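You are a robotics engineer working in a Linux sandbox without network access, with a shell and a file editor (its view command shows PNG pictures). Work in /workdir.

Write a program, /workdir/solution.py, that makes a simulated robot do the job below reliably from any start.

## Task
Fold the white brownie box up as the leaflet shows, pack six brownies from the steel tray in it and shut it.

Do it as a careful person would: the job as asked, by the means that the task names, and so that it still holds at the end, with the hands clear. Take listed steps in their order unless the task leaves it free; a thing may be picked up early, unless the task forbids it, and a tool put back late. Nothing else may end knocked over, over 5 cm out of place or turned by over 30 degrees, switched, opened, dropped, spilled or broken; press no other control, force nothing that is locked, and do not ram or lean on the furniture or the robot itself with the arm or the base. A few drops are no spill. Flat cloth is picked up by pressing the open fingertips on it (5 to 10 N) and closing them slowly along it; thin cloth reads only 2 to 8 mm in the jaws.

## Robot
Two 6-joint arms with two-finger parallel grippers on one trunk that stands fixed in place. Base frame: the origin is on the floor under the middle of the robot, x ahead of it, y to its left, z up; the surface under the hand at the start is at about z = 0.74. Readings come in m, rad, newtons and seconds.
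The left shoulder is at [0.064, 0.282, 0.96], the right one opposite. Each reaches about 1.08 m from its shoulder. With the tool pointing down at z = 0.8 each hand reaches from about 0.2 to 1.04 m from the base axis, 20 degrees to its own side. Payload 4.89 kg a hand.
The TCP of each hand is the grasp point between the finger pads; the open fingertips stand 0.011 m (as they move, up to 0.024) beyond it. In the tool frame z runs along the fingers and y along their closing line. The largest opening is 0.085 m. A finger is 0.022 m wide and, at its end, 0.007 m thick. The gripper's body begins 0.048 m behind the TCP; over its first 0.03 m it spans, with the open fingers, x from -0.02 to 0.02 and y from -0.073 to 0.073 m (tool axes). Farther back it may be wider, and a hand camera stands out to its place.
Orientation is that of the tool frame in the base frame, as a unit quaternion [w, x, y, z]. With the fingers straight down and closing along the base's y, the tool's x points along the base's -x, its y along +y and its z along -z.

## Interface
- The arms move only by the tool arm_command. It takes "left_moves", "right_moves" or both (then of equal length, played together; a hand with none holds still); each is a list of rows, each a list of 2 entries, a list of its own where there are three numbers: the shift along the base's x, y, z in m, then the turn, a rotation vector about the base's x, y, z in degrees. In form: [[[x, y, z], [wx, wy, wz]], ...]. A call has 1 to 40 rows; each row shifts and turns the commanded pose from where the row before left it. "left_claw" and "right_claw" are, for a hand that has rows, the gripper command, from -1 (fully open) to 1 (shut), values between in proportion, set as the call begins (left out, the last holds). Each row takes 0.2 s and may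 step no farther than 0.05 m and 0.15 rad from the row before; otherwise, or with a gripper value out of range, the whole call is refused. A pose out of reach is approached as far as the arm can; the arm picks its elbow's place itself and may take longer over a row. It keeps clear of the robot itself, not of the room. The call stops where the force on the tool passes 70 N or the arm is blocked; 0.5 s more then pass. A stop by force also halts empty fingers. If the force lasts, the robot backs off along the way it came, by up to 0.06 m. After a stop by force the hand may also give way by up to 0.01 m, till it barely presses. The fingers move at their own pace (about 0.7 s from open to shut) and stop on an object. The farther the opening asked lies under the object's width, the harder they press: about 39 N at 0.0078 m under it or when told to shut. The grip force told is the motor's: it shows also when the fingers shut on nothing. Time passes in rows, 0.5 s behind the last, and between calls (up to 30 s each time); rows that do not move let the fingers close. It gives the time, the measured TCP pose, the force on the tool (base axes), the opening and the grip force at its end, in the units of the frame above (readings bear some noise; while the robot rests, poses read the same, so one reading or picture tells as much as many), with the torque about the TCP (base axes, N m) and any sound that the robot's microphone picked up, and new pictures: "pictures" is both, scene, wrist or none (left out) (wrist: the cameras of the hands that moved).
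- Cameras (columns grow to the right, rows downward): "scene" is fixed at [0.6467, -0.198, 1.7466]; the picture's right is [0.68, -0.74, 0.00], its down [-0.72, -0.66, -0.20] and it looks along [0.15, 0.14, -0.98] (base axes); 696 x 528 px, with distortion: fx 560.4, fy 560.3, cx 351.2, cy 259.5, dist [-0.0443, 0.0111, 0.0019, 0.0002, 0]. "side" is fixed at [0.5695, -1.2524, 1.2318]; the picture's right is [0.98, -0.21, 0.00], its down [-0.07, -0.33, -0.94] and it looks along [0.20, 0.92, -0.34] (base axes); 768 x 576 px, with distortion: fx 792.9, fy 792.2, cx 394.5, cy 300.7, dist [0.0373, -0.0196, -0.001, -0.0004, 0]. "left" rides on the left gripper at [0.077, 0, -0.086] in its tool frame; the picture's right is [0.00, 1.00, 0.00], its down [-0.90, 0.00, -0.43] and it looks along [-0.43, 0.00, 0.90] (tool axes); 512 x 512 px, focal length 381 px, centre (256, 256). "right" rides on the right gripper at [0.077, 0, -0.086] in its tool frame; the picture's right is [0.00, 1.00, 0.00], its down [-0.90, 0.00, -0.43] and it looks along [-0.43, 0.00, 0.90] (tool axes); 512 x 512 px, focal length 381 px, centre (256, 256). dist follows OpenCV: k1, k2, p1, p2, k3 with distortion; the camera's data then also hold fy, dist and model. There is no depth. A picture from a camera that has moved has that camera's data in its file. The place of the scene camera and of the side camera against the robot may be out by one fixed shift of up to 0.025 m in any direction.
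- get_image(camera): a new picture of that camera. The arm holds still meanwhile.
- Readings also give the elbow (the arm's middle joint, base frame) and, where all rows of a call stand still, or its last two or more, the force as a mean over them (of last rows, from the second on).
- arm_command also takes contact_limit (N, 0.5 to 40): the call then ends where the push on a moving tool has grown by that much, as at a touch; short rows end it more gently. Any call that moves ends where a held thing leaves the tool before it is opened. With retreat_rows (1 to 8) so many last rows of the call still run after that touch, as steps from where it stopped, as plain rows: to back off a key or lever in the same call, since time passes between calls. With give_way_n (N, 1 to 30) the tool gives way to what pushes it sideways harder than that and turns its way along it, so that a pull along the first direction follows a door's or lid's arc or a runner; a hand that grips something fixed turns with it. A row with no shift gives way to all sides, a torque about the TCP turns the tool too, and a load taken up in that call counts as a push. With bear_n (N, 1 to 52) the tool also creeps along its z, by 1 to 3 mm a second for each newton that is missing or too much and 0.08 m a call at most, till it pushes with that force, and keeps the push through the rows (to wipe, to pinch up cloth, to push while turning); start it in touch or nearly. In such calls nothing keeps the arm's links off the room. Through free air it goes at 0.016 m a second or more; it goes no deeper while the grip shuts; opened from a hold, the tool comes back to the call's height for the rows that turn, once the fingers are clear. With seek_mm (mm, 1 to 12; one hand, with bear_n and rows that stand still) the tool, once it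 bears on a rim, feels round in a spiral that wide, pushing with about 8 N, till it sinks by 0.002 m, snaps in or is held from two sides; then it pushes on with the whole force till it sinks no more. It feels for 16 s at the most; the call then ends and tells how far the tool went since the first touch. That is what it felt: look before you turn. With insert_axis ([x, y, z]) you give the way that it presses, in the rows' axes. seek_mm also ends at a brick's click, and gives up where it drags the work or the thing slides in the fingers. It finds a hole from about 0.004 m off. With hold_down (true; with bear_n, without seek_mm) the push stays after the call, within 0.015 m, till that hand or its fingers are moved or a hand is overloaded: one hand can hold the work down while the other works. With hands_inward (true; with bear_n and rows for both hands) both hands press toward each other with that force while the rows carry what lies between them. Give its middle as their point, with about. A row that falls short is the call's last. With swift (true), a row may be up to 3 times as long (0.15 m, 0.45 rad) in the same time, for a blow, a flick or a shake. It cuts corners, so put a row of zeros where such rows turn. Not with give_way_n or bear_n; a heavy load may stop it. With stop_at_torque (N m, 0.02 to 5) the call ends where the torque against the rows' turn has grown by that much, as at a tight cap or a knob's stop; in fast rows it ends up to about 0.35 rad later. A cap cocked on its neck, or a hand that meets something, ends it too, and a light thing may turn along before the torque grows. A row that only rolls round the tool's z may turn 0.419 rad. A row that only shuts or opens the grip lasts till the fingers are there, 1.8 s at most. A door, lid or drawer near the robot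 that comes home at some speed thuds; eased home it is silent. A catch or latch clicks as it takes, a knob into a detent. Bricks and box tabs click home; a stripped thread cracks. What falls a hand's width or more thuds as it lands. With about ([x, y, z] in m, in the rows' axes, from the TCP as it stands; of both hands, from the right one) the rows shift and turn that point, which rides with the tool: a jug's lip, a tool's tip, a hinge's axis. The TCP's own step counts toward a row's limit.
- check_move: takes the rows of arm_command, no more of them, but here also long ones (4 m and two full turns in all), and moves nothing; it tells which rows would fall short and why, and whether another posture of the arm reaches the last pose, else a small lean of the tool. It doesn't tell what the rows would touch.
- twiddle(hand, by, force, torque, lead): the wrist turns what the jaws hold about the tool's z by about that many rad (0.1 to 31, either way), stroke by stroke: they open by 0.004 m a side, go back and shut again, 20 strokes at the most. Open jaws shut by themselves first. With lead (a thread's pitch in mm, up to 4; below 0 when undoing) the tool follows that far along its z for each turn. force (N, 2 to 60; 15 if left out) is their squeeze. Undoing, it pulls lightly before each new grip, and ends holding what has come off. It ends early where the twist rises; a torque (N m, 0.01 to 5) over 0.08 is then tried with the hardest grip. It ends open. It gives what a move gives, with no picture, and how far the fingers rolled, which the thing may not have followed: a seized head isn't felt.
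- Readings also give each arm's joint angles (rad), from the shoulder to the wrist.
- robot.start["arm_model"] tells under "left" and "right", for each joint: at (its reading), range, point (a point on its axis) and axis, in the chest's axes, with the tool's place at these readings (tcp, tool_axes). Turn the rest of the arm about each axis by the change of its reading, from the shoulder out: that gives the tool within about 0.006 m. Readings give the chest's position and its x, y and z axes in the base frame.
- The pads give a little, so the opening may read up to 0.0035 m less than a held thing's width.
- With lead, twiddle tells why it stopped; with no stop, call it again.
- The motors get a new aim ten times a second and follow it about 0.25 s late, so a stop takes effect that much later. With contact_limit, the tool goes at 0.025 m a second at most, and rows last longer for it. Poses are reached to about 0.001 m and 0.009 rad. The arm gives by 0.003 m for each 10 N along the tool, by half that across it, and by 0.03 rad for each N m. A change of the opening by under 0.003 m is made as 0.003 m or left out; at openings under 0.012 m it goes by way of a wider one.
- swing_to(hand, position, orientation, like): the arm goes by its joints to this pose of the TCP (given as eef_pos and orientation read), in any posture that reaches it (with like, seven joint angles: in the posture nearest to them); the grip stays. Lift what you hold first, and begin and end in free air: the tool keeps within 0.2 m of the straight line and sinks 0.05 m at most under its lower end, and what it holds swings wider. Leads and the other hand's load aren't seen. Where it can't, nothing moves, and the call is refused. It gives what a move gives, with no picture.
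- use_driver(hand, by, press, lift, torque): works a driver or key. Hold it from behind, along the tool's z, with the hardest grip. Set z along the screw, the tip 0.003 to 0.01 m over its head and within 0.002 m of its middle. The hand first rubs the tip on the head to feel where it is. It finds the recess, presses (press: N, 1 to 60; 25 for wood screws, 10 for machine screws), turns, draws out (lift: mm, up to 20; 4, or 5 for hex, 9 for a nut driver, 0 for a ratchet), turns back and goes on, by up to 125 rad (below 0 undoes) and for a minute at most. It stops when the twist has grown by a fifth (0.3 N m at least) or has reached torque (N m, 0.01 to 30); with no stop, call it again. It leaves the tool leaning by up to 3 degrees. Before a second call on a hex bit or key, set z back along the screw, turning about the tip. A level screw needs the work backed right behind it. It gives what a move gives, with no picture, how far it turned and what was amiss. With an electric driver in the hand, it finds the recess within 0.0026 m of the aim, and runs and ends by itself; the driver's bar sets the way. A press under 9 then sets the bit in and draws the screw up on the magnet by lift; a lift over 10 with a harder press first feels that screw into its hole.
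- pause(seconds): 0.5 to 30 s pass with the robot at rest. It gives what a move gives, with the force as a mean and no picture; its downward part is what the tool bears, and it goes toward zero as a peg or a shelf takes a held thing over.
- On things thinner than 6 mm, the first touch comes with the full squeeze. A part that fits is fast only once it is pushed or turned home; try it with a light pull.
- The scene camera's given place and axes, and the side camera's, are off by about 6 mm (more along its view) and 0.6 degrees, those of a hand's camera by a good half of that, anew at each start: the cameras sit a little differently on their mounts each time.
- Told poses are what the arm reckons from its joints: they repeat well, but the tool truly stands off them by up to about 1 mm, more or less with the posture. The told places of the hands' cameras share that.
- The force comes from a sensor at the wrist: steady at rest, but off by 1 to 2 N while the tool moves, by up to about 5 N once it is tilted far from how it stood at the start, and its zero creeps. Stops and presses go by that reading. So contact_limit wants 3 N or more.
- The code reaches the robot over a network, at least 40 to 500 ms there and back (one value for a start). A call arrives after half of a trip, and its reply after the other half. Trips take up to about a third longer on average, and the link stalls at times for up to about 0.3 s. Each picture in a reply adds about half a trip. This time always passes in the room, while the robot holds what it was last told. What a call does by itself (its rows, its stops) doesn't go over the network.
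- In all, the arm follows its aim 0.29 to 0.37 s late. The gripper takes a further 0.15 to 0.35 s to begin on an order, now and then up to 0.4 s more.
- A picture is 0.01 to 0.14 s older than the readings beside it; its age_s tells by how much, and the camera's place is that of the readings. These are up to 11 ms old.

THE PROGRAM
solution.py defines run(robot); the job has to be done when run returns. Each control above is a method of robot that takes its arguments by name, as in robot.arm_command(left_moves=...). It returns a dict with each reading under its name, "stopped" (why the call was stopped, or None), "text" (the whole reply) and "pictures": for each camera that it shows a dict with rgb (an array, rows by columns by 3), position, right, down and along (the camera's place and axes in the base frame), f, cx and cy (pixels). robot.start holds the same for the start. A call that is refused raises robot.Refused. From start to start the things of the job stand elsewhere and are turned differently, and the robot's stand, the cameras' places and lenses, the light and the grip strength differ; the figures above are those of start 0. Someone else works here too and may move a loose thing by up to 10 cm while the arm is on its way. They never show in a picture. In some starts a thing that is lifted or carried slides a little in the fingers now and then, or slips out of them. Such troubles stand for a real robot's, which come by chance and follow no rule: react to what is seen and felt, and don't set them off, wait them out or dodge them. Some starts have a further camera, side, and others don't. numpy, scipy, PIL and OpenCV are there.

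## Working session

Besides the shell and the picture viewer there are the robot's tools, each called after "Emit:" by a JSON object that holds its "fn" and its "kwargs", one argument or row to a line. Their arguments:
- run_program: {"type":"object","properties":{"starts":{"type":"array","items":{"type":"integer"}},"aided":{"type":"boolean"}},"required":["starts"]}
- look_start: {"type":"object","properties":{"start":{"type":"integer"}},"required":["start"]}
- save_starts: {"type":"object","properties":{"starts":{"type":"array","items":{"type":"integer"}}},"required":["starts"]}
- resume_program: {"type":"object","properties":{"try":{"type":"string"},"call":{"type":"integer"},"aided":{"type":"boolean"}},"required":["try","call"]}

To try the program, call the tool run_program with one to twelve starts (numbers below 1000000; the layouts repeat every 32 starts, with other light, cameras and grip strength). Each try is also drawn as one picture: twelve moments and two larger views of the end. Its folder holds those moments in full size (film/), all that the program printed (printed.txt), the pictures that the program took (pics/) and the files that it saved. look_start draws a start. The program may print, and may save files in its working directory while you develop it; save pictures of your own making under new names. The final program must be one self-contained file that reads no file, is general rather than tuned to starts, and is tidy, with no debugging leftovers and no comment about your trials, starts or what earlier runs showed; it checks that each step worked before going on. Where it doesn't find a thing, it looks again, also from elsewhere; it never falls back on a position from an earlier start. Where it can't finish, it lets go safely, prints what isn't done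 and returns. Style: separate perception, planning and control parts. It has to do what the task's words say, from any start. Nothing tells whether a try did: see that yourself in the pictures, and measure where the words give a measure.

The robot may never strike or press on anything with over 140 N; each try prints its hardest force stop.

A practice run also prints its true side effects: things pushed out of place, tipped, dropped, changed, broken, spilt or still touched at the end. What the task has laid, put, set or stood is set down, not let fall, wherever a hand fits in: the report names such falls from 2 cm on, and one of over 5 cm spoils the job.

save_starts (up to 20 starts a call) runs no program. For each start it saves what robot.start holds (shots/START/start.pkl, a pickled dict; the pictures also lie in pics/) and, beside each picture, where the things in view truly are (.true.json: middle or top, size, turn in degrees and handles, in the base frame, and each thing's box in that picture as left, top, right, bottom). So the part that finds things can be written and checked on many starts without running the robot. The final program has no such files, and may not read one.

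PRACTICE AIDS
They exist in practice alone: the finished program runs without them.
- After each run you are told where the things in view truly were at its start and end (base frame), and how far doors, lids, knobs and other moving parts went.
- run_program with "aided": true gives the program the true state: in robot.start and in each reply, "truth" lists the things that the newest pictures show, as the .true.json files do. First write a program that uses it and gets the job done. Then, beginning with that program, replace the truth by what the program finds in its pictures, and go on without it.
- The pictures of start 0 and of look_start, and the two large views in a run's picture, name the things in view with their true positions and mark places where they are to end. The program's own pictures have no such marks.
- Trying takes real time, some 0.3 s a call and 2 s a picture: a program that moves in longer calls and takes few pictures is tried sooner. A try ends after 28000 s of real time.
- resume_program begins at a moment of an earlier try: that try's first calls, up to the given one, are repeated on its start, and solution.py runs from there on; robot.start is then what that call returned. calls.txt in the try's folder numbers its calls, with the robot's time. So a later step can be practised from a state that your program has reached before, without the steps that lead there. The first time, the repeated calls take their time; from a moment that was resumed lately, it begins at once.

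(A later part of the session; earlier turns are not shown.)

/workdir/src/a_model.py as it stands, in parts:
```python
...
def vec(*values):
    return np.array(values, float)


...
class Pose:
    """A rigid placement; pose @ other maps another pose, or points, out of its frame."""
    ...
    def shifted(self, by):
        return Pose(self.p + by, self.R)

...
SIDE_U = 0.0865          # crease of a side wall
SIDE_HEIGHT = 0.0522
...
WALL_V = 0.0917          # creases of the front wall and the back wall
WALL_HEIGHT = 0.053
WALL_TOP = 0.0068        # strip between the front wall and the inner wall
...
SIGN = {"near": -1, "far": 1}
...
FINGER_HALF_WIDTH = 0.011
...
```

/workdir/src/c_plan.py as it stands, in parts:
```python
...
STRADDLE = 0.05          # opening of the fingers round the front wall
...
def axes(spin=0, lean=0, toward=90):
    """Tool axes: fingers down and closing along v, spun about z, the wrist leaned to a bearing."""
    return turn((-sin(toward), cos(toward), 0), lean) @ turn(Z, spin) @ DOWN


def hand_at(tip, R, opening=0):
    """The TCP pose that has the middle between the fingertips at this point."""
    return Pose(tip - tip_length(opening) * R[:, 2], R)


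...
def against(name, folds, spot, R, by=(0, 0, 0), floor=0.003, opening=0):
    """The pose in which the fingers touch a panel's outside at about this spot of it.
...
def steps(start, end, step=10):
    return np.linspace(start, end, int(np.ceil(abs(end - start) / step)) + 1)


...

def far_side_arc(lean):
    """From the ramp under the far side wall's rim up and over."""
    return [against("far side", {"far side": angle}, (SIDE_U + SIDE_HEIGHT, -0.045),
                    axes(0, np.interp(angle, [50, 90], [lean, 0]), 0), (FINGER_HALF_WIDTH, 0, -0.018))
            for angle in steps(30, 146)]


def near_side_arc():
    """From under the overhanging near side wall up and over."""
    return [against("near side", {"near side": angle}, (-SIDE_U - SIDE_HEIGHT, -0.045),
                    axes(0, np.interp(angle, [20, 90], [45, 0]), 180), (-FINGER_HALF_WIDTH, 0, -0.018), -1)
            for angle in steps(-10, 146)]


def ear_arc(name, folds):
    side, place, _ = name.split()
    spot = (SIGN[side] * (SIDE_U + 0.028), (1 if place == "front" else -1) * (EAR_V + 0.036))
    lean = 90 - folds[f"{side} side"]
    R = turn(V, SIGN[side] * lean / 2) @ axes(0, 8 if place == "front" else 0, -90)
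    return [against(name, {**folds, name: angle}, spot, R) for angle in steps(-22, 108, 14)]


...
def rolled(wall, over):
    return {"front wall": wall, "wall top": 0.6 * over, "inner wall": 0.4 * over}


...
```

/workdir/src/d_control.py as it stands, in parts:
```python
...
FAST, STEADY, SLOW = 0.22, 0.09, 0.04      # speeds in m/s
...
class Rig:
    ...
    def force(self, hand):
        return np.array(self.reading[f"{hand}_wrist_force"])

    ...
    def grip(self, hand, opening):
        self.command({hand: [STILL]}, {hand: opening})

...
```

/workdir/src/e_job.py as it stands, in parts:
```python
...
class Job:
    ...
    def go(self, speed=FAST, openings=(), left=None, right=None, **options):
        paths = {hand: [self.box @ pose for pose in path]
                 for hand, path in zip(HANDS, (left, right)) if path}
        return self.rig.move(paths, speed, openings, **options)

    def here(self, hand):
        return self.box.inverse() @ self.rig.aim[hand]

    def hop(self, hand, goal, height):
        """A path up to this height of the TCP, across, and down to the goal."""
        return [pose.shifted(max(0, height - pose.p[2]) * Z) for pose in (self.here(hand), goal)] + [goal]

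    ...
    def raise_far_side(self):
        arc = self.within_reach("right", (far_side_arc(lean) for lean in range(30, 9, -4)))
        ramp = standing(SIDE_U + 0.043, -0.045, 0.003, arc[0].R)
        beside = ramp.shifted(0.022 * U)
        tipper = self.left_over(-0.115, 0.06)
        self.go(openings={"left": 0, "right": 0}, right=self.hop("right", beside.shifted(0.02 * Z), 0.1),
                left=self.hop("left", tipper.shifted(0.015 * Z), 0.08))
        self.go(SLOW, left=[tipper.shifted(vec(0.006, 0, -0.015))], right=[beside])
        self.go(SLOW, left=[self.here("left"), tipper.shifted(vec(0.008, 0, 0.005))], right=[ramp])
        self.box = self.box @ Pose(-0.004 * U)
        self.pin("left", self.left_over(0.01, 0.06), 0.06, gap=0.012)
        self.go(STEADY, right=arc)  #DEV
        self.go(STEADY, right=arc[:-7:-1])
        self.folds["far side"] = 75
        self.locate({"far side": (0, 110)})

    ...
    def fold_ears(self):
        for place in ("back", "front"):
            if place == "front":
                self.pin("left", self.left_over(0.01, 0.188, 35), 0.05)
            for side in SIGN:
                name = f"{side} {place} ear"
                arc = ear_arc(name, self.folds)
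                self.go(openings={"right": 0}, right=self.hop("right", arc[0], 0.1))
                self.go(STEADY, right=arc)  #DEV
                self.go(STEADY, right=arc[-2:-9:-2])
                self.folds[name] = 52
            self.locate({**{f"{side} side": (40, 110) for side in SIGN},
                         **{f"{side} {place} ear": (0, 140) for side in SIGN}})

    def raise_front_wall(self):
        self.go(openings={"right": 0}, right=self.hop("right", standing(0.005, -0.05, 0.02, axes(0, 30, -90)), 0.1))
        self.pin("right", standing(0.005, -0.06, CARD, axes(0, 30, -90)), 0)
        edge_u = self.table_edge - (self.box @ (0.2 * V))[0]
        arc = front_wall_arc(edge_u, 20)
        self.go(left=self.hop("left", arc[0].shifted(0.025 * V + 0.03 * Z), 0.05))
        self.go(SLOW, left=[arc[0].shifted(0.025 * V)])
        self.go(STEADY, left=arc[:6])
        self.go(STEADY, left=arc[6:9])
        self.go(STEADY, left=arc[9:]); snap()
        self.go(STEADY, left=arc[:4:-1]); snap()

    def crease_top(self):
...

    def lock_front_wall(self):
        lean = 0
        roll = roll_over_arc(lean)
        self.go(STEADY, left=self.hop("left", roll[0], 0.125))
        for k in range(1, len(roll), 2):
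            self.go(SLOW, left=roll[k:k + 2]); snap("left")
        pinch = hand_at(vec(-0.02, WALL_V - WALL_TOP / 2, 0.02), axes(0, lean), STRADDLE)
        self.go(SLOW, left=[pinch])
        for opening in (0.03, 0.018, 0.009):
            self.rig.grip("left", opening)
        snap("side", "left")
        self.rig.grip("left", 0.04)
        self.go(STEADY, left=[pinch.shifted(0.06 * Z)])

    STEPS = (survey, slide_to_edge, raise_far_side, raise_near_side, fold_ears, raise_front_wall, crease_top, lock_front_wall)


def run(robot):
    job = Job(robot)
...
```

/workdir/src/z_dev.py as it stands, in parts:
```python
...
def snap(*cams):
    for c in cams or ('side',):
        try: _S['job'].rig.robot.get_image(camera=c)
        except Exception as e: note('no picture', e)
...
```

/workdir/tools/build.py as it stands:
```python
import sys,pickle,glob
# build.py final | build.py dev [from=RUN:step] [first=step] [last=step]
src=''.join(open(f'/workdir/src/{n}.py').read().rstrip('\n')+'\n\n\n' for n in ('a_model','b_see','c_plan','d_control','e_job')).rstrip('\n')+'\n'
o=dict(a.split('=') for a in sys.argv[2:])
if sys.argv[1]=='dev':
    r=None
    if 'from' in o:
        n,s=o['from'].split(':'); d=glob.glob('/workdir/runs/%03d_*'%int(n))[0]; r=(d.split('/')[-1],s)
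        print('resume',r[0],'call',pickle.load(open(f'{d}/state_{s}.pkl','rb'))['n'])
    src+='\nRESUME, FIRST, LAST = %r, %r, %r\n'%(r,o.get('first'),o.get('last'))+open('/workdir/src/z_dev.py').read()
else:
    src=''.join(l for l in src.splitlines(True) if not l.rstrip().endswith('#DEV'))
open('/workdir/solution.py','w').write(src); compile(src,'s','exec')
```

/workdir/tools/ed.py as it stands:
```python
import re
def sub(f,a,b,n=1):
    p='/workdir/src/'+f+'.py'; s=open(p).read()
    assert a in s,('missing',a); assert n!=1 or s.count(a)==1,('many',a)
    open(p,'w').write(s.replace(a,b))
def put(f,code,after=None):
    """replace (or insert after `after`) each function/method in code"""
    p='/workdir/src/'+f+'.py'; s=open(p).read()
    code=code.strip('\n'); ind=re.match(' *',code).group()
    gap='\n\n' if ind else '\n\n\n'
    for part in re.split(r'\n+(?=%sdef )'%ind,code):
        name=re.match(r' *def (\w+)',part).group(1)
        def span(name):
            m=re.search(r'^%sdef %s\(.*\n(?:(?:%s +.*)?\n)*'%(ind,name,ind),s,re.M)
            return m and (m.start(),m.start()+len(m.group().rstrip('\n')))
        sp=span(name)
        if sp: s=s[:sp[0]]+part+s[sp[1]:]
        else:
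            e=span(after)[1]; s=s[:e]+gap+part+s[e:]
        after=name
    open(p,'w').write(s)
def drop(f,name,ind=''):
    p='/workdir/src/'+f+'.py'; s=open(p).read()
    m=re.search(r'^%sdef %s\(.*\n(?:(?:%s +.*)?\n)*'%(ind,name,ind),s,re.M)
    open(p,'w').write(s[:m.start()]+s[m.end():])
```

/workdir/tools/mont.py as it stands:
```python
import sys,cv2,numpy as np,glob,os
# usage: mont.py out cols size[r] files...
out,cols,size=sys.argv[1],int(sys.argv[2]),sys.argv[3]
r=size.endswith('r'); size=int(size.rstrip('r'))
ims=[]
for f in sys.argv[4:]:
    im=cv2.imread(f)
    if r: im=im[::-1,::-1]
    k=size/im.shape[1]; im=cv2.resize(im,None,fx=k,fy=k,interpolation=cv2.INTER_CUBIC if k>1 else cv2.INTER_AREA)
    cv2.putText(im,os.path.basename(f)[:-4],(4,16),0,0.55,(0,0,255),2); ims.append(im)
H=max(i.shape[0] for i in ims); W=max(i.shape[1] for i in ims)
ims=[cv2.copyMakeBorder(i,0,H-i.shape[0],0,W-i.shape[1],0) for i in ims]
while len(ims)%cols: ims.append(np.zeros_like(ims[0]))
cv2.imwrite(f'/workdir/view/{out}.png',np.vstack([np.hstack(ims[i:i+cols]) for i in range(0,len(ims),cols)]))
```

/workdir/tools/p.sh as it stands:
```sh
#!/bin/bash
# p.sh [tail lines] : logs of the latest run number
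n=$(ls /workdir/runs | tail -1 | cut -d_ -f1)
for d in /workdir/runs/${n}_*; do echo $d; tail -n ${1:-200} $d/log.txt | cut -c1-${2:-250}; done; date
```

```bash
cd /workdir; tools/p.sh 42 | grep -v locate; d=$(ls -d runs/*|tail -1); python3 tools/mont.py a 5 300r $d/pics/*left.png
```

```text
/workdir/runs/018_start19
#80 158s raise_front_wall R(5 -62 44.6) F(1 1 -1) w0.0 B(0 1 1 y0 t0)
#81 159s pin R(5 -71 43.2) F(1 1 -1) w0.0
#82 160s pin R(5 -72 30.7) F(1 0 -0) w0.0
#83 162s pin R(5 -73 23.9) F(-8 -1 28) w0.0 B(0 1 0 y0 t0) fw=-0
#84 164s raise_front_wall L(-63 239 -1.1) F(-1 -3 -1) w0.0
#85 166s raise_front_wall L(-63 239 -16.3) F(-0 -3 -1) w0.0 B(1 1 0 y0 t0)
#86 168s raise_front_wall L(-53 194 64.8) F(-1 -1 -2) w0.0 fw=30 wt=9 iw=8
#87 170s raise_front_wall L(-36 155 99.3) F(0 0 -1) w0.0 fs=60 fw=57 nfe=70
#88 171s raise_front_wall L(-20 111 112.4) F(-1 0 -1) w0.0 fw=83 nfe=86
#90 174s raise_front_wall L(-52 193 65.4) F(0 -3 -1) w0.0 B(2 1 0 y0 t0) fw=39 nfe=56 wt=1 iw=1
== crease_top after call 91 real 175
#92 176s crease_top L(-20 205 102.0) F(-0 -4 -2) w0.0 ns=61
#93 177s crease_top L(-20 199 99.2) F(-0 -3 -2) w40.0
#94 179s crease_top L(-20 170 72.3) F(-0 -4 -2) w40.0
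#97 181s crease_top L(-20 171 71.8) F(0 -3 -2) w6.0
#98 183s crease_top L(-19 152 76.7) F(1 -5 -0) w3.2 fw=34 wt=13 iw=28
#99 185s crease_top L(-20 133 64.1) F(0 6 6) w3.2 fw=21 iw=77
#102 186s crease_top L(-20 138 85.8) F(3 -3 -4) w3.2 fw=44 nfe=61 wt=2 iw=39 ffe=60
#103 188s crease_top L(-20 138 85.9) F(0 -0 -0) w49.7 fw=40 nfe=57 iw=37 ffe=56
#104 190s crease_top L(-20 139 128.4) F(0 -0 -0) w49.7
== lock_front_wall after call 104 real 206
#105 192s lock_front_wall L(-20 207 71.9) F(0 0 0) w49.7
#106 194s lock_front_wall L(-20 161 104.9) F(0 1 0) w49.7 fw=54 nfe=69 iw=41
#108 196s lock_front_wall L(-20 115 103.5) F(1 2 1) w49.7 fw=76 nfe=84 wt=6 iw=55 ffe=84
#110 198s lock_front_wall L(-20 93 93.6) F(-0 -0 8) w52.0 fw=82 nfe=92 wt=7 iw=62 ffe=93
#112 200s lock_front_wall L(-20 85 75.2) F(1 0 6) w55.3 fw=79 nfe=89 iw=66 ffe=90
#114 202s lock_front_wall L(-20 83 61.6) F(-0 0 14) w58.8 iw=68
#116 203s lock_front_wall L(-20 87 59.9) F(-1 -0 6) w59.2 fw=75 nfe=86 iw=71 ffe=87 stopped in row 2 (left hand): the held thing left the tool; the commanded pose is now the measured one
#117 205s lock_front_wall L(-19 89 59.5) F(-2 0 6) w58.8 stopped in row 2 (left hand): the held thing left the tool; the commanded pose is now the measured one
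#118 206s lock_front_wall L(-19 88 59.3) F(-2 -0 6) w58.8 iw=73 stopped in row 2 (left hand): the held thing left the tool; the commanded pose is now the measured one
#119 208s lock_front_wall L(-19 88 59.3) F(-1 1 6) w58.8 stopped in row 2 (left hand): the held thing left the tool; the commanded pose is now the measured one
#120 209s lock_front_wall L(-19 88 59.3) F(-1 0 6) w56.8 nfe=88 ffe=89 stopped in row 2 (left hand): the held thing left the tool; the commanded pose is now the measured one
#121 210s lock_front_wall L(-19 90 56.6) F(-3 -6 22) w60.1
#123 211s lock_front_wall L(-19 85 50.2) F(-2 -7 22) w67.6 fw=81 nfe=99 iw=75 ffe=99
#124 217s lock_front_wall L(-19 85 48.4) F(-1 -7 20) w65.3 iw=79
#125 223s lock_front_wall L(-19 85 48.4) F(-1 -6 20) w60.8 fw=78 iw=83
#126 228s lock_front_wall L(-19 86 47.6) F(1 -4 17) w59.5 iw=86
#129 235s lock_front_wall L(-19 85 51.2) F(1 1 3) w48.0 fw=82 nfe=103 iw=83 ffe=104
#130 237s lock_front_wall L(-21 92 88.4) F(0 1 1) w43.2 fw=80 nfe=86 wt=5 iw=63 ffe=86 stopped in row 3 (left hand): the held thing left the tool; the commanded pose is now the measured one
#131 238s lock_front_wall L(-21 88 101.1) F(0 1 1) w41.2 iw=65
== end after call 131
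real 291 {'nlw': 0, 'nbe': 51, 'lid': 0, 'lf': 0, 'bw': 0, 'ns': 61, 'flw': 0, 'fbe': 50, 'fs': 59, 'fw': 81, 'nfe': 86, 'wt': 5, 'iw': 65, 'ffe': 86}
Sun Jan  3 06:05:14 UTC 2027
```

View /workdir/view/a.png

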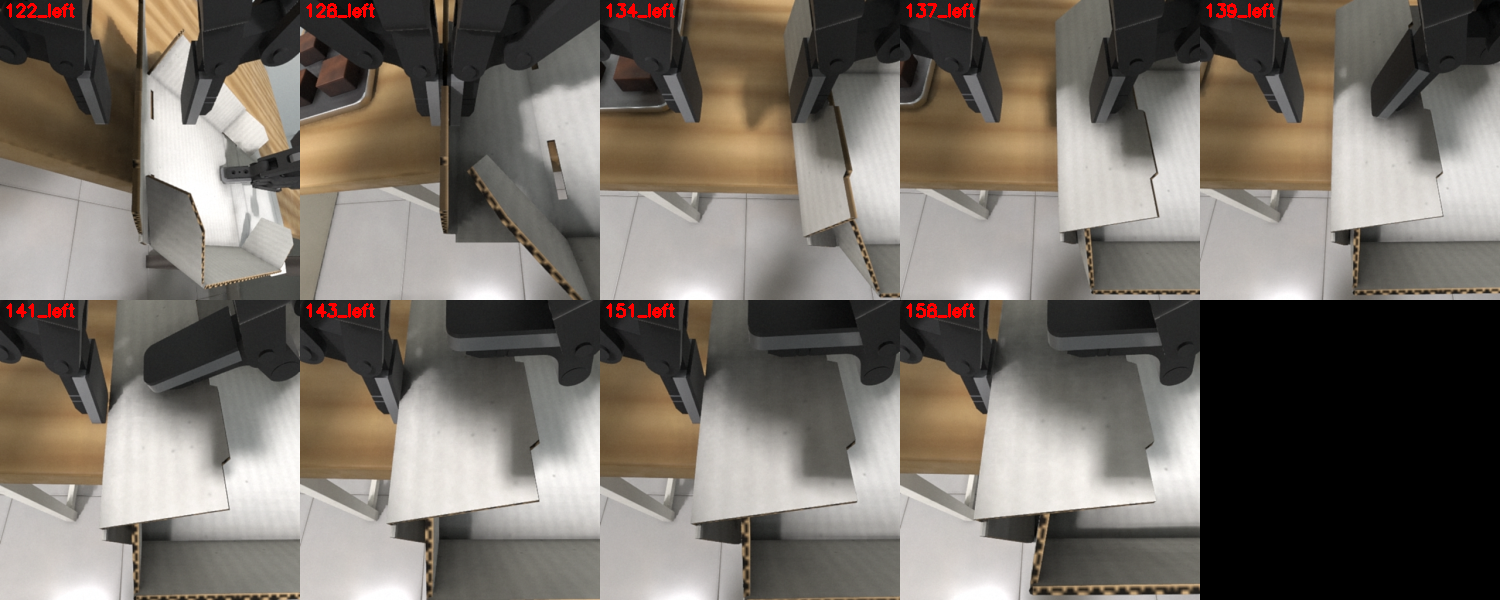

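```bash
cd /workdir; python3 - <<'E'
s=open('tools/build.py').read()
s=s.replace("    src+='\\nRESUME","    if 'x' in o: src+='\\n\\n'+open('/workdir/src/x.py').read()+'\\nJob.STEPS=Job.STEPS[:0]+(trial,)\\n'\n    src+='\\nRESUME")
open('tools/build.py','w').write(s)
E
cat > src/x.py <<'E'
def trial(self):
    arc = near_side_arc()
    self.go(openings={"right": 0}, right=self.hop("right", arc[0].shifted(-0.03 * U), 0.11))
    self.go(STEADY, right=arc[:-1])
    def at(angle): return against("near side", {"near side": angle}, (-SIDE_U - 0.042, -0.045), axes(), (-FINGER_HALF_WIDTH, 0, 0), -1)
    for a in (140,146,152,158,164,170):
        self.go(SLOW, right=[at(a)]*3)
        if np.linalg.norm(self.rig.force('right'))>35: break
    snap('side','right')
    self.go(STEADY, right=arc[:-8:-1])
    self.go(STEADY, right=[self.here('right').shifted(0.05*Z)])
E
python3 tools/build.py dev from=17:raise_near_side x=1
```

```text
resume 017_start19 call 52
```

Emit:
{"fn": "resume_program", "kwargs": {
  "try": "017_start19",
  "call": 52,
  "aided": true
}}

```text
start 19: the program ran to its end; ended at 117 s after 12 calls; force stops 0; side effects: brownie box is still touched; picture: runs/019_start19/film.png
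truly, at the start (base frame, m): white brownie box middle [0.846, -0.151, 0.741], turned 146.0 degrees; brownie middle [0.712, 0.121, 0.753], turned -87.0 degrees; white brownie box inside top [0.845, -0.152, 0.743], turned 146.0 degrees; brownie middle [0.709, 0.181, 0.753], turned -90.0 degrees; brownie middle [0.844, 0.188, 0.753], turned -87.0 degrees; brownie middle [0.776, 0.185, 0.753], turned -84.0 degrees; brownie middle [0.78, 0.125, 0.753], turned -90.0 degrees; brownie middle [0.848, 0.128, 0.753], turned -84.0 degrees; white brownie box right lid wing middle [0.629, -0.288, 0.741], turned to 0.0 degrees (shut 90.0, open 0.0); white brownie box right back ear middle [0.687, -0.185, 0.741], turned to 0.0 degrees (shut 90.0, open 0.0); white brownie box lid middle [0.717, -0.342, 0.741], turned to 0.0 degrees (shut 90.0, open 0.0); white brownie box lid flap middle [0.656, -0.432, 0.741], turned to 0.0 degrees (shut 90.0, open 0.0); steel tray middle [0.778, 0.155, 0.745], turned -87.0 degrees; white brownie box back wall middle [0.78, -0.249, 0.741], turned to -0.0 degrees (shut 90.0, open 0.0); white brownie box right side middle [0.752, -0.087, 0.741], turned to 0.0 degrees (shut 90.0, open 0.0); white brownie box left lid wing middle [0.8, -0.403, 0.741], turned to 0.0 degrees (shut 90.0, open 0.0)
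truly, at the end (base frame, m): white brownie box middle [0.64, -0.151, 0.741], turned -179.0 degrees; brownie middle [0.712, 0.121, 0.753], turned -87.0 degrees; white brownie box inside top [0.64, -0.153, 0.743], turned -179.0 degrees; brownie middle [0.709, 0.181, 0.753], turned -90.0 degrees; brownie middle [0.844, 0.188, 0.753], turned -87.0 degrees; brownie middle [0.776, 0.185, 0.753], turned -84.0 degrees; brownie middle [0.78, 0.125, 0.753], turned -90.0 degrees; brownie middle [0.848, 0.128, 0.753], turned -84.0 degrees; white brownie box front wall middle [0.637, -0.033, 0.742], turned to 0.0 degrees (shut 90.0, open 0.0); white brownie box wall top middle [0.637, -0.003, 0.742], turned to 0.0 degrees (shut 90.0, open 0.0); white brownie box right side middle [0.553, -0.153, 0.768], turned to 90.8 degrees (shut 90.0, open 0.0); white brownie box left front ear middle [0.734, -0.032, 0.766], turned to -1.0 degrees (shut 90.0, open 0.0); white brownie box right back ear middle [0.538, -0.265, 0.768], turned to -36.8 degrees (shut 90.0, open 0.0); white brownie box left side middle [0.736, -0.15, 0.766], turned to 68.7 degrees (shut 90.0, open 0.0); white brownie box inner wall middle [0.636, 0.026, 0.742], turned to -0.0 degrees (shut 90.0, open 0.0); white brownie box right front ear middle [0.534, -0.042, 0.768], turned to -36.8 degrees (shut 90.0, open 0.0)
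truly, parts that move: white brownie box right lid wing turns from 90 (shut) to 0 (open) degrees: 0 at the start, 0 to 0 on the way, 0 at the end; white brownie box right back ear turns from 90 (shut) to 0 (open) degrees: 0 at the start, -76.3 to 0.1 on the way, -36.8 at the end; white brownie box lid turns from 90 (shut) to 0 (open) degrees: 0 at the start, 0 to 0 on the way, 0 at the end; white brownie box lid flap turns from 90 (shut) to 0 (open) degrees: 0 at the start, 0 to 0 on the way, 0 at the end; white brownie box back wall turns from 90 (shut) to 0 (open) degrees: -0 at the start, -0 to -0 on the way, 0 at the end; white brownie box right side turns from 90 (shut) to 0 (open) degrees: 0 at the start, 0 to 160.5 on the way, 90.8 at the end; white brownie box left lid wing turns from 90 (shut) to 0 (open) degrees: 0 at the start, 0 to 0 on the way, 0 at the end; white brownie box left side turns from 90 (shut) to 0 (open) degrees: 0.1 at the start, 0.1 to 134.2 on the way, 68.7 at the end
```

```bash
cd /workdir; tools/p.sh 42
```

```text
/workdir/runs/019_start19
== trial after call 52 real 39
#53 101s trial R(-180 -44 -12.8) F(0 1 0) w0.0 B(1 1 0 y0 t0) fs=69
#54 106s trial R(-72 -45 54.0) F(-5 1 2) w0.0 B(2 1 0 y0 t0) ns=132
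#55 107s trial R(-66 -45 53.0) F(-8 0 3) w0.0 B(3 0 0 y1 t0) nbe=-5 ns=137 nfe=-5
#56 108s trial R(-64 -45 51.2) F(-9 -1 5) w0.0 nbe=-13 ns=141 nfe=-13
#57 109s trial R(-62 -45 48.7) F(-11 -1 8) w0.0 B(3 1 0 y1 t0) nbe=-24 ns=146 nfe=-24
#58 111s trial R(-60 -45 45.8) F(-12 -1 11) w0.0 nbe=-41 ns=151 nfe=-41
#59 112s trial R(-57 -45 41.2) F(-8 -1 9) w0.0 nbe=-69 ns=158 nfe=-69
#60 113s trial R(-56 -45 39.6) F(-10 0 16) w0.0 nbe=-76 ns=160 nfe=-76
#63 116s trial R(-99 -45 58.7) F(1 0 0) w0.0 B(4 1 0 y1 t0) nbe=-37 ns=91 nfe=-37
#64 117s trial R(-99 -46 108.6) F(0 0 -0) w0.0
== end after call 64
real 75 {'nlw': 0, 'nbe': -37, 'lid': 0, 'lf': 0, 'bw': 0, 'ns': 91, 'flw': 0, 'fbe': -1, 'fs': 69, 'fw': 0, 'nfe': -37, 'wt': 0, 'iw': 0, 'ffe': -1}
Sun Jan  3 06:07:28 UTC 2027
```

```bash
cd /workdir; python3 - <<'E'
exec(open('tools/ed.py').read())
drop('c_plan','near_side_arc')
put('c_plan','''
def side_arc(side, start, end, lean):
    """Folds a side wall; while it is low, the fingers lean outward as a ramp under its rim."""
    s, name = SIGN[side], f"{side} side"
    return [against(name, {name: angle}, (s * (SIDE_U + np.interp(angle, [90, 140], [SIDE_HEIGHT, 0.044])), -0.045),
                    axes(0, np.interp(angle, [35, 90], [lean, 0]), 90 - 90 * s),
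                    (s * FINGER_HALF_WIDTH, 0, np.interp(angle, [90, 140], [-0.018, 0])),
                    floor=0.003 if side == "far" else -1)
            for angle in steps(start, end)]
''',after='far_side_arc')
drop('c_plan','far_side_arc')
put('c_plan','''
def roll_over_arc(start, end, lean, opening):
    """The finger nearer the box's middle folds the inner wall over and down."""
    spot = (-0.02, WALL_V + WALL_HEIGHT + WALL_TOP + 0.038)
    return [against("inner wall", rolled(90, over), spot, axes(0, lean), (0, -opening / 2 - 0.003, 0),
                    opening=opening) for over in steps(start, end, 10)]
''')
sub('c_plan','steps(-22, 108, 14)','steps(-48, 105, 14)')
sub('e_job','far_side_arc(lean)','side_arc("far", 30, 160, lean)')
sub('e_job','near_side_arc()','side_arc("near", -10, 160, 45)')
sub('e_job','Pose(-0.004 * U)','Pose(-0.009 * U)')
sub('e_job','arc[:-7:-1]','arc[:-9:-1]',0)
sub('e_job','side"] = 75','side"] = 84',0)
sub('e_job','arc[-2:-9:-2]','arc[-2:-6:-1]',0)
sub('e_job','''        self.go(STEADY, left=arc[:4:-1]); snap()
''','')
sub('e_job','raise_front_wall, crease_top,','raise_front_wall,')
put('e_job','''
    def lock_front_wall(self):
        lean = 10
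        roll = roll_over_arc(10, 120, lean, 0)
        for k in range(0, len(roll), 2):
            self.go(SLOW, left=roll[k:k + 2]); snap("left")
        for opening in (0.012, 0.024, 0.036, 0.05):
            self.go(SLOW, {"left": opening}, left=roll_over_arc(120, 120, lean, opening))
        snap("left")
        self.go(SLOW, left=roll_over_arc(130, 150, 0, STRADDLE)); snap("left")
        pinch = hand_at(vec(-0.02, WALL_V - WALL_TOP / 2, 0.02), axes(), STRADDLE)
        self.go(SLOW, left=[pinch])
        for opening in (0.03, 0.018, 0.009):
            self.rig.grip("left", opening)
        snap("side", "left")
        self.rig.grip("left", 0.04)
        self.go(STEADY, left=[pinch.shifted(0.06 * Z)]); snap("left")
''')
E
python3 tools/build.py dev from=15:raise_far_side
```

```text
resume 015_start19 call 40
```

Emit:
{"fn": "resume_program", "kwargs": {
  "try": "015_start19",
  "call": 40,
  "aided": true
}}

```text
start 19: the program ran to its end; ended at 212 s after 78 calls; force stops 0; side effects: brownie box is still touched; brownie box inner is still touched; picture: runs/020_start19/film.png
truly, at the start (base frame, m): white brownie box middle [0.846, -0.151, 0.741], turned 146.0 degrees; brownie middle [0.712, 0.121, 0.753], turned -87.0 degrees; white brownie box inside top [0.845, -0.152, 0.743], turned 146.0 degrees; brownie middle [0.709, 0.181, 0.753], turned -90.0 degrees; brownie middle [0.844, 0.188, 0.753], turned -87.0 degrees; brownie middle [0.776, 0.185, 0.753], turned -84.0 degrees; brownie middle [0.78, 0.125, 0.753], turned -90.0 degrees; brownie middle [0.848, 0.128, 0.753], turned -84.0 degrees; white brownie box right lid wing middle [0.629, -0.288, 0.741], turned to 0.0 degrees (shut 90.0, open 0.0); white brownie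 box right back ear middle [0.687, -0.185, 0.741], turned to 0.0 degrees (shut 90.0, open 0.0); white brownie box lid middle [0.717, -0.342, 0.741], turned to 0.0 degrees (shut 90.0, open 0.0); white brownie box lid flap middle [0.656, -0.432, 0.741], turned to 0.0 degrees (shut 90.0, open 0.0); steel tray middle [0.778, 0.155, 0.745], turned -87.0 degrees; white brownie box back wall middle [0.78, -0.249, 0.741], turned to -0.0 degrees (shut 90.0, open 0.0); white brownie box right side middle [0.752, -0.087, 0.741], turned to 0.0 degrees (shut 90.0, open 0.0); white brownie box left lid wing middle [0.8, -0.403, 0.741], turned to 0.0 degrees (shut 90.0, open 0.0)
truly, at the end (base frame, m): white brownie box middle [0.643, -0.151, 0.741], turned -178.0 degrees; brownie middle [0.712, 0.121, 0.753], turned -87.0 degrees; white brownie box inside top [0.643, -0.153, 0.743], turned -178.0 degrees; brownie middle [0.709, 0.181, 0.753], turned -90.0 degrees; brownie middle [0.844, 0.188, 0.753], turned -87.0 degrees; brownie middle [0.776, 0.185, 0.753], turned -84.0 degrees; brownie middle [0.78, 0.125, 0.753], turned -90.0 degrees; brownie middle [0.848, 0.128, 0.753], turned -84.0 degrees; white brownie box inner wall middle [0.64, -0.083, 0.813], turned to 10.2 degrees (shut 90.0, open 0.0); white brownie box wall top middle [0.639, -0.058, 0.797], turned to 51.8 degrees (shut 90.0, open 0.0); white brownie box back wall middle [0.648, -0.269, 0.742], turned to 0.1 degrees (shut 90.0, open 0.0); white brownie box front wall middle [0.639, -0.057, 0.768], turned to 85.8 degrees (shut 90.0, open 0.0); white brownie box left back ear middle [0.721, -0.257, 0.773], turned to 44.4 degrees (shut 90.0, open 0.0); white brownie box right front ear middle [0.575, -0.069,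 0.774], turned to 96.7 degrees (shut 90.0, open 0.0); white brownie box right back ear middle [0.577, -0.26, 0.773], turned to 51.8 degrees (shut 90.0, open 0.0); white brownie box left front ear middle [0.705, -0.064, 0.775], turned to 98.4 degrees (shut 90.0, open 0.0)
truly, parts that move: white brownie box right lid wing turns from 90 (shut) to 0 (open) degrees: 0 at the start, 0 to 0 on the way, 0 at the end; white brownie box right back ear turns from 90 (shut) to 0 (open) degrees: 0 at the start, -24.1 to 105.4 on the way, 51.8 at the end; white brownie box lid turns from 90 (shut) to 0 (open) degrees: 0 at the start, 0 to 0 on the way, 0 at the end; white brownie box lid flap turns from 90 (shut) to 0 (open) degrees: 0 at the start, 0 to 0 on the way, 0 at the end; white brownie box back wall turns from 90 (shut) to 0 (open) degrees: -0 at the start, -0 to 0.1 on the way, 0.1 at the end; white brownie box right side turns from 90 (shut) to 0 (open) degrees: 0 at the start, 0 to 146.5 on the way, 73.3 at the end; white brownie box left lid wing turns from 90 (shut) to 0 (open) degrees: 0 at the start, 0 to 0 on the way, 0 at the end; white brownie box left side turns from 90 (shut) to 0 (open) degrees: 0.1 at the start, 0.1 to 143.3 on the way, 62.6 at the end
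```

```bash
cd /workdir; tools/p.sh | grep -v -e 'locate.*w[0-9.]*$' -e ' pin '; d=$(ls -d runs/*|tail -1); python3 tools/mont.py a 5 300r $d/pics/*left.png
```

```text
/workdir/runs/020_start19
== raise_far_side after call 40 real 0
#41 79s raise_far_side L(-118 72 41.6) F(0 -2 -1) w0.0 R(163 -45 48.6) F(1 0 0) w0.0 B(-1 0 0 y0 t0)
#42 81s raise_far_side L(-112 71 11.9) F(-1 -3 -0) w0.0 R(163 -44 29.3) F(0 0 -0) w0.0 B(-3 0 14 y0 t16)
#43 83s raise_far_side L(-110 72 32.2) F(-0 -2 -2) w0.0 R(142 -45 29.7) F(1 0 -0) w0.0 B(-8 1 8 y1 t10)
#48 92s raise_far_side R(60 -44 51.4) F(10 1 14) w0.0 fbe=-16 fs=143 ffe=-16
#49 95s raise_far_side R(98 -45 60.5) F(1 0 1) w0.0 fbe=-7 fs=87 ffe=-7
#50 96s locate R(99 -45 94.8) F(0 0 0) w0.0 fs=74
   match 0.82 [ 0.6357 -0.1523] -0.4 err [-0.3 -1.3]
   fold far side 71 (0.83)
== raise_near_side after call 52 real 40
#53 103s raise_near_side R(-180 -44 -12.0) F(-0 1 1) w0.0 B(0 1 0 y0 t0)
#54 107s raise_near_side R(-60 -45 49.1) F(-14 -2 18) w0.0 B(3 1 0 y1 t0) nbe=-24 ns=146 nfe=-24
#55 110s raise_near_side R(-99 -45 59.1) F(0 0 0) w0.0 nbe=-13 ns=86 nfe=-13
#56 110s locate R(-98 -45 95.5) F(0 0 0) w0.0 ns=76
   match 0.57 [ 0.651  -0.1517] -1.9 err [12.  -0.7]
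   fold near side 83 (0.52)
== fold_ears after call 58 real 63
#59 116s fold_ears R(-130 -98 48.0) F(0 1 1) w0.0 B(-12 1 0 y3 t0)
#60 119s fold_ears R(-53 -95 57.2) F(-0 -1 1) w0.0 B(-10 2 0 y4 t0) nbe=105 ns=89
#61 121s fold_ears R(-76 -127 55.4) F(0 0 0) w0.0 nbe=57
#62 123s fold_ears R(138 -96 38.0) F(-0 1 0) w0.0 ns=75
#63 126s fold_ears R(63 -95 64.0) F(0 -1 0) w0.0 fbe=92 fs=79
#64 128s fold_ears R(86 -127 56.4) F(0 0 0) w0.0 fbe=44 fs=74
   match 0.96 [ 0.6415 -0.1512] 2.0 err [ 0.5 -1.2]
   fold near side 75 (0.74)
   fold far side 76 (0.84)
   fold near back ear 53 (0.70)
   fold far back ear 41 (0.55)
#71 139s fold_ears R(-135 95 41.9) F(0 0 0) w0.0 nbe=52
#72 142s fold_ears R(-59 95 62.2) F(0 2 0) w0.0 ns=89 nfe=109
#73 144s fold_ears R(-85 125 54.4) F(1 1 -0) w0.0 ns=76 nfe=54
#74 146s fold_ears R(135 95 42.8) F(0 0 -0) w0.0
#75 149s fold_ears R(58 95 61.9) F(0 1 0) w0.0 fs=88 fw=-2 ffe=109
#76 151s fold_ears R(83 125 55.0) F(-0 0 0) w0.0 fs=74 ffe=54
   match 0.89 [ 0.641  -0.1515] 2.1 err [ 0.  -1.5]
   fold near side 76 (0.81)
   fold far side 76 (0.84)
   fold near front ear 52 (0.64)
   fold far front ear 51 (0.66)
== raise_front_wall after call 79 real 133
#80 158s raise_front_wall R(5 -62 44.3) F(1 1 -0) w0.0 B(0 2 1 y0 t0)
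#84 164s raise_front_wall L(-60 240 -1.0) F(-0 -3 -1) w0.0
#85 165s raise_front_wall L(-60 240 -16.8) F(0 -3 -1) w0.0
#86 168s raise_front_wall L(-50 193 64.8) F(-0 -1 -2) w0.0 B(1 2 0 y0 t0) fs=70 fw=29 nfe=55 wt=10 iw=9
#87 169s raise_front_wall L(-35 156 99.5) F(-0 -0 -2) w0.0 fs=62 fw=56 nfe=71
#88 170s raise_front_wall L(-19 111 113.0) F(-1 0 -1) w0.0 fw=83 nfe=86 wt=8
== lock_front_wall after call 89 real 162
#90 172s lock_front_wall L(-20 91 121.9) F(1 1 -0) w0.0 fw=93 nfe=97 iw=7
#92 173s lock_front_wall L(-20 74 116.1) F(1 2 2) w0.0 fw=98 nfe=108 wt=12 iw=12
#94 175s lock_front_wall L(-20 63 105.6) F(-0 1 6) w0.0 fw=100 nfe=116 wt=24 iw=15 ffe=117
#96 176s lock_front_wall L(-19 56 92.6) F(0 -2 9) w0.0 nfe=131 wt=42 ffe=131
#98 177s lock_front_wall L(-19 53 87.1) F(-3 -2 24) w0.0 ns=71 fw=103 nfe=140 wt=48 iw=18
#100 178s lock_front_wall L(-20 53 85.2) F(-8 -6 45) w0.0 B(2 2 0 y0 t0) nfe=143 iw=20
#102 180s lock_front_wall L(-20 60 82.8) F(-6 -4 43) w13.7 ns=73 nfe=145 wt=50 iw=22
#103 182s lock_front_wall L(-20 66 80.6) F(-6 -5 41) w26.4 ffe=146
#104 184s lock_front_wall L(-19 72 77.6) F(-8 0 39) w38.7 nfe=148 wt=53 ffe=148
#105 185s lock_front_wall L(-19 76 71.5) F(-3 -8 33) w56.0 fw=101
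#107 188s lock_front_wall L(-19 90 44.6) F(0 2 5) w56.8 fw=74 nfe=128 wt=82 iw=18 ffe=129
#109 190s lock_front_wall L(-20 88 41.6) F(2 0 6) w55.6
#110 191s lock_front_wall L(-20 87 41.5) F(2 0 2) w54.3 fw=76 stopped in row 1 (left hand): the held thing left the tool; the commanded pose is now the measured one
#111 197s lock_front_wall L(-20 87 41.6) F(2 -1 2) w54.3
#112 203s lock_front_wall L(-20 87 41.6) F(2 -1 2) w54.3
#115 208s lock_front_wall L(-20 87 41.6) F(2 -0 2) w54.3
#116 210s lock_front_wall L(-20 89 100.4) F(0 0 0) w42.4 B(2 1 0 y0 t0) fw=77 nfe=88 wt=50 iw=10 ffe=88 stopped in row 4 (left hand): the held thing left the tool; the commanded pose is now the measured one
#117 212s lock_front_wall L(-20 88 100.8) F(-0 1 1) w40.0 fw=86 nfe=97 wt=52 ffe=98
== end after call 118
real 248 {'nlw': 0, 'nbe': 52, 'lid': 0, 'lf': 0, 'bw': 0, 'ns': 73, 'flw': 0, 'fbe': 44, 'fs': 63, 'fw': 86, 'nfe': 97, 'wt': 52, 'iw': 10, 'ffe': 98}
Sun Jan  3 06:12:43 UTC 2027
```

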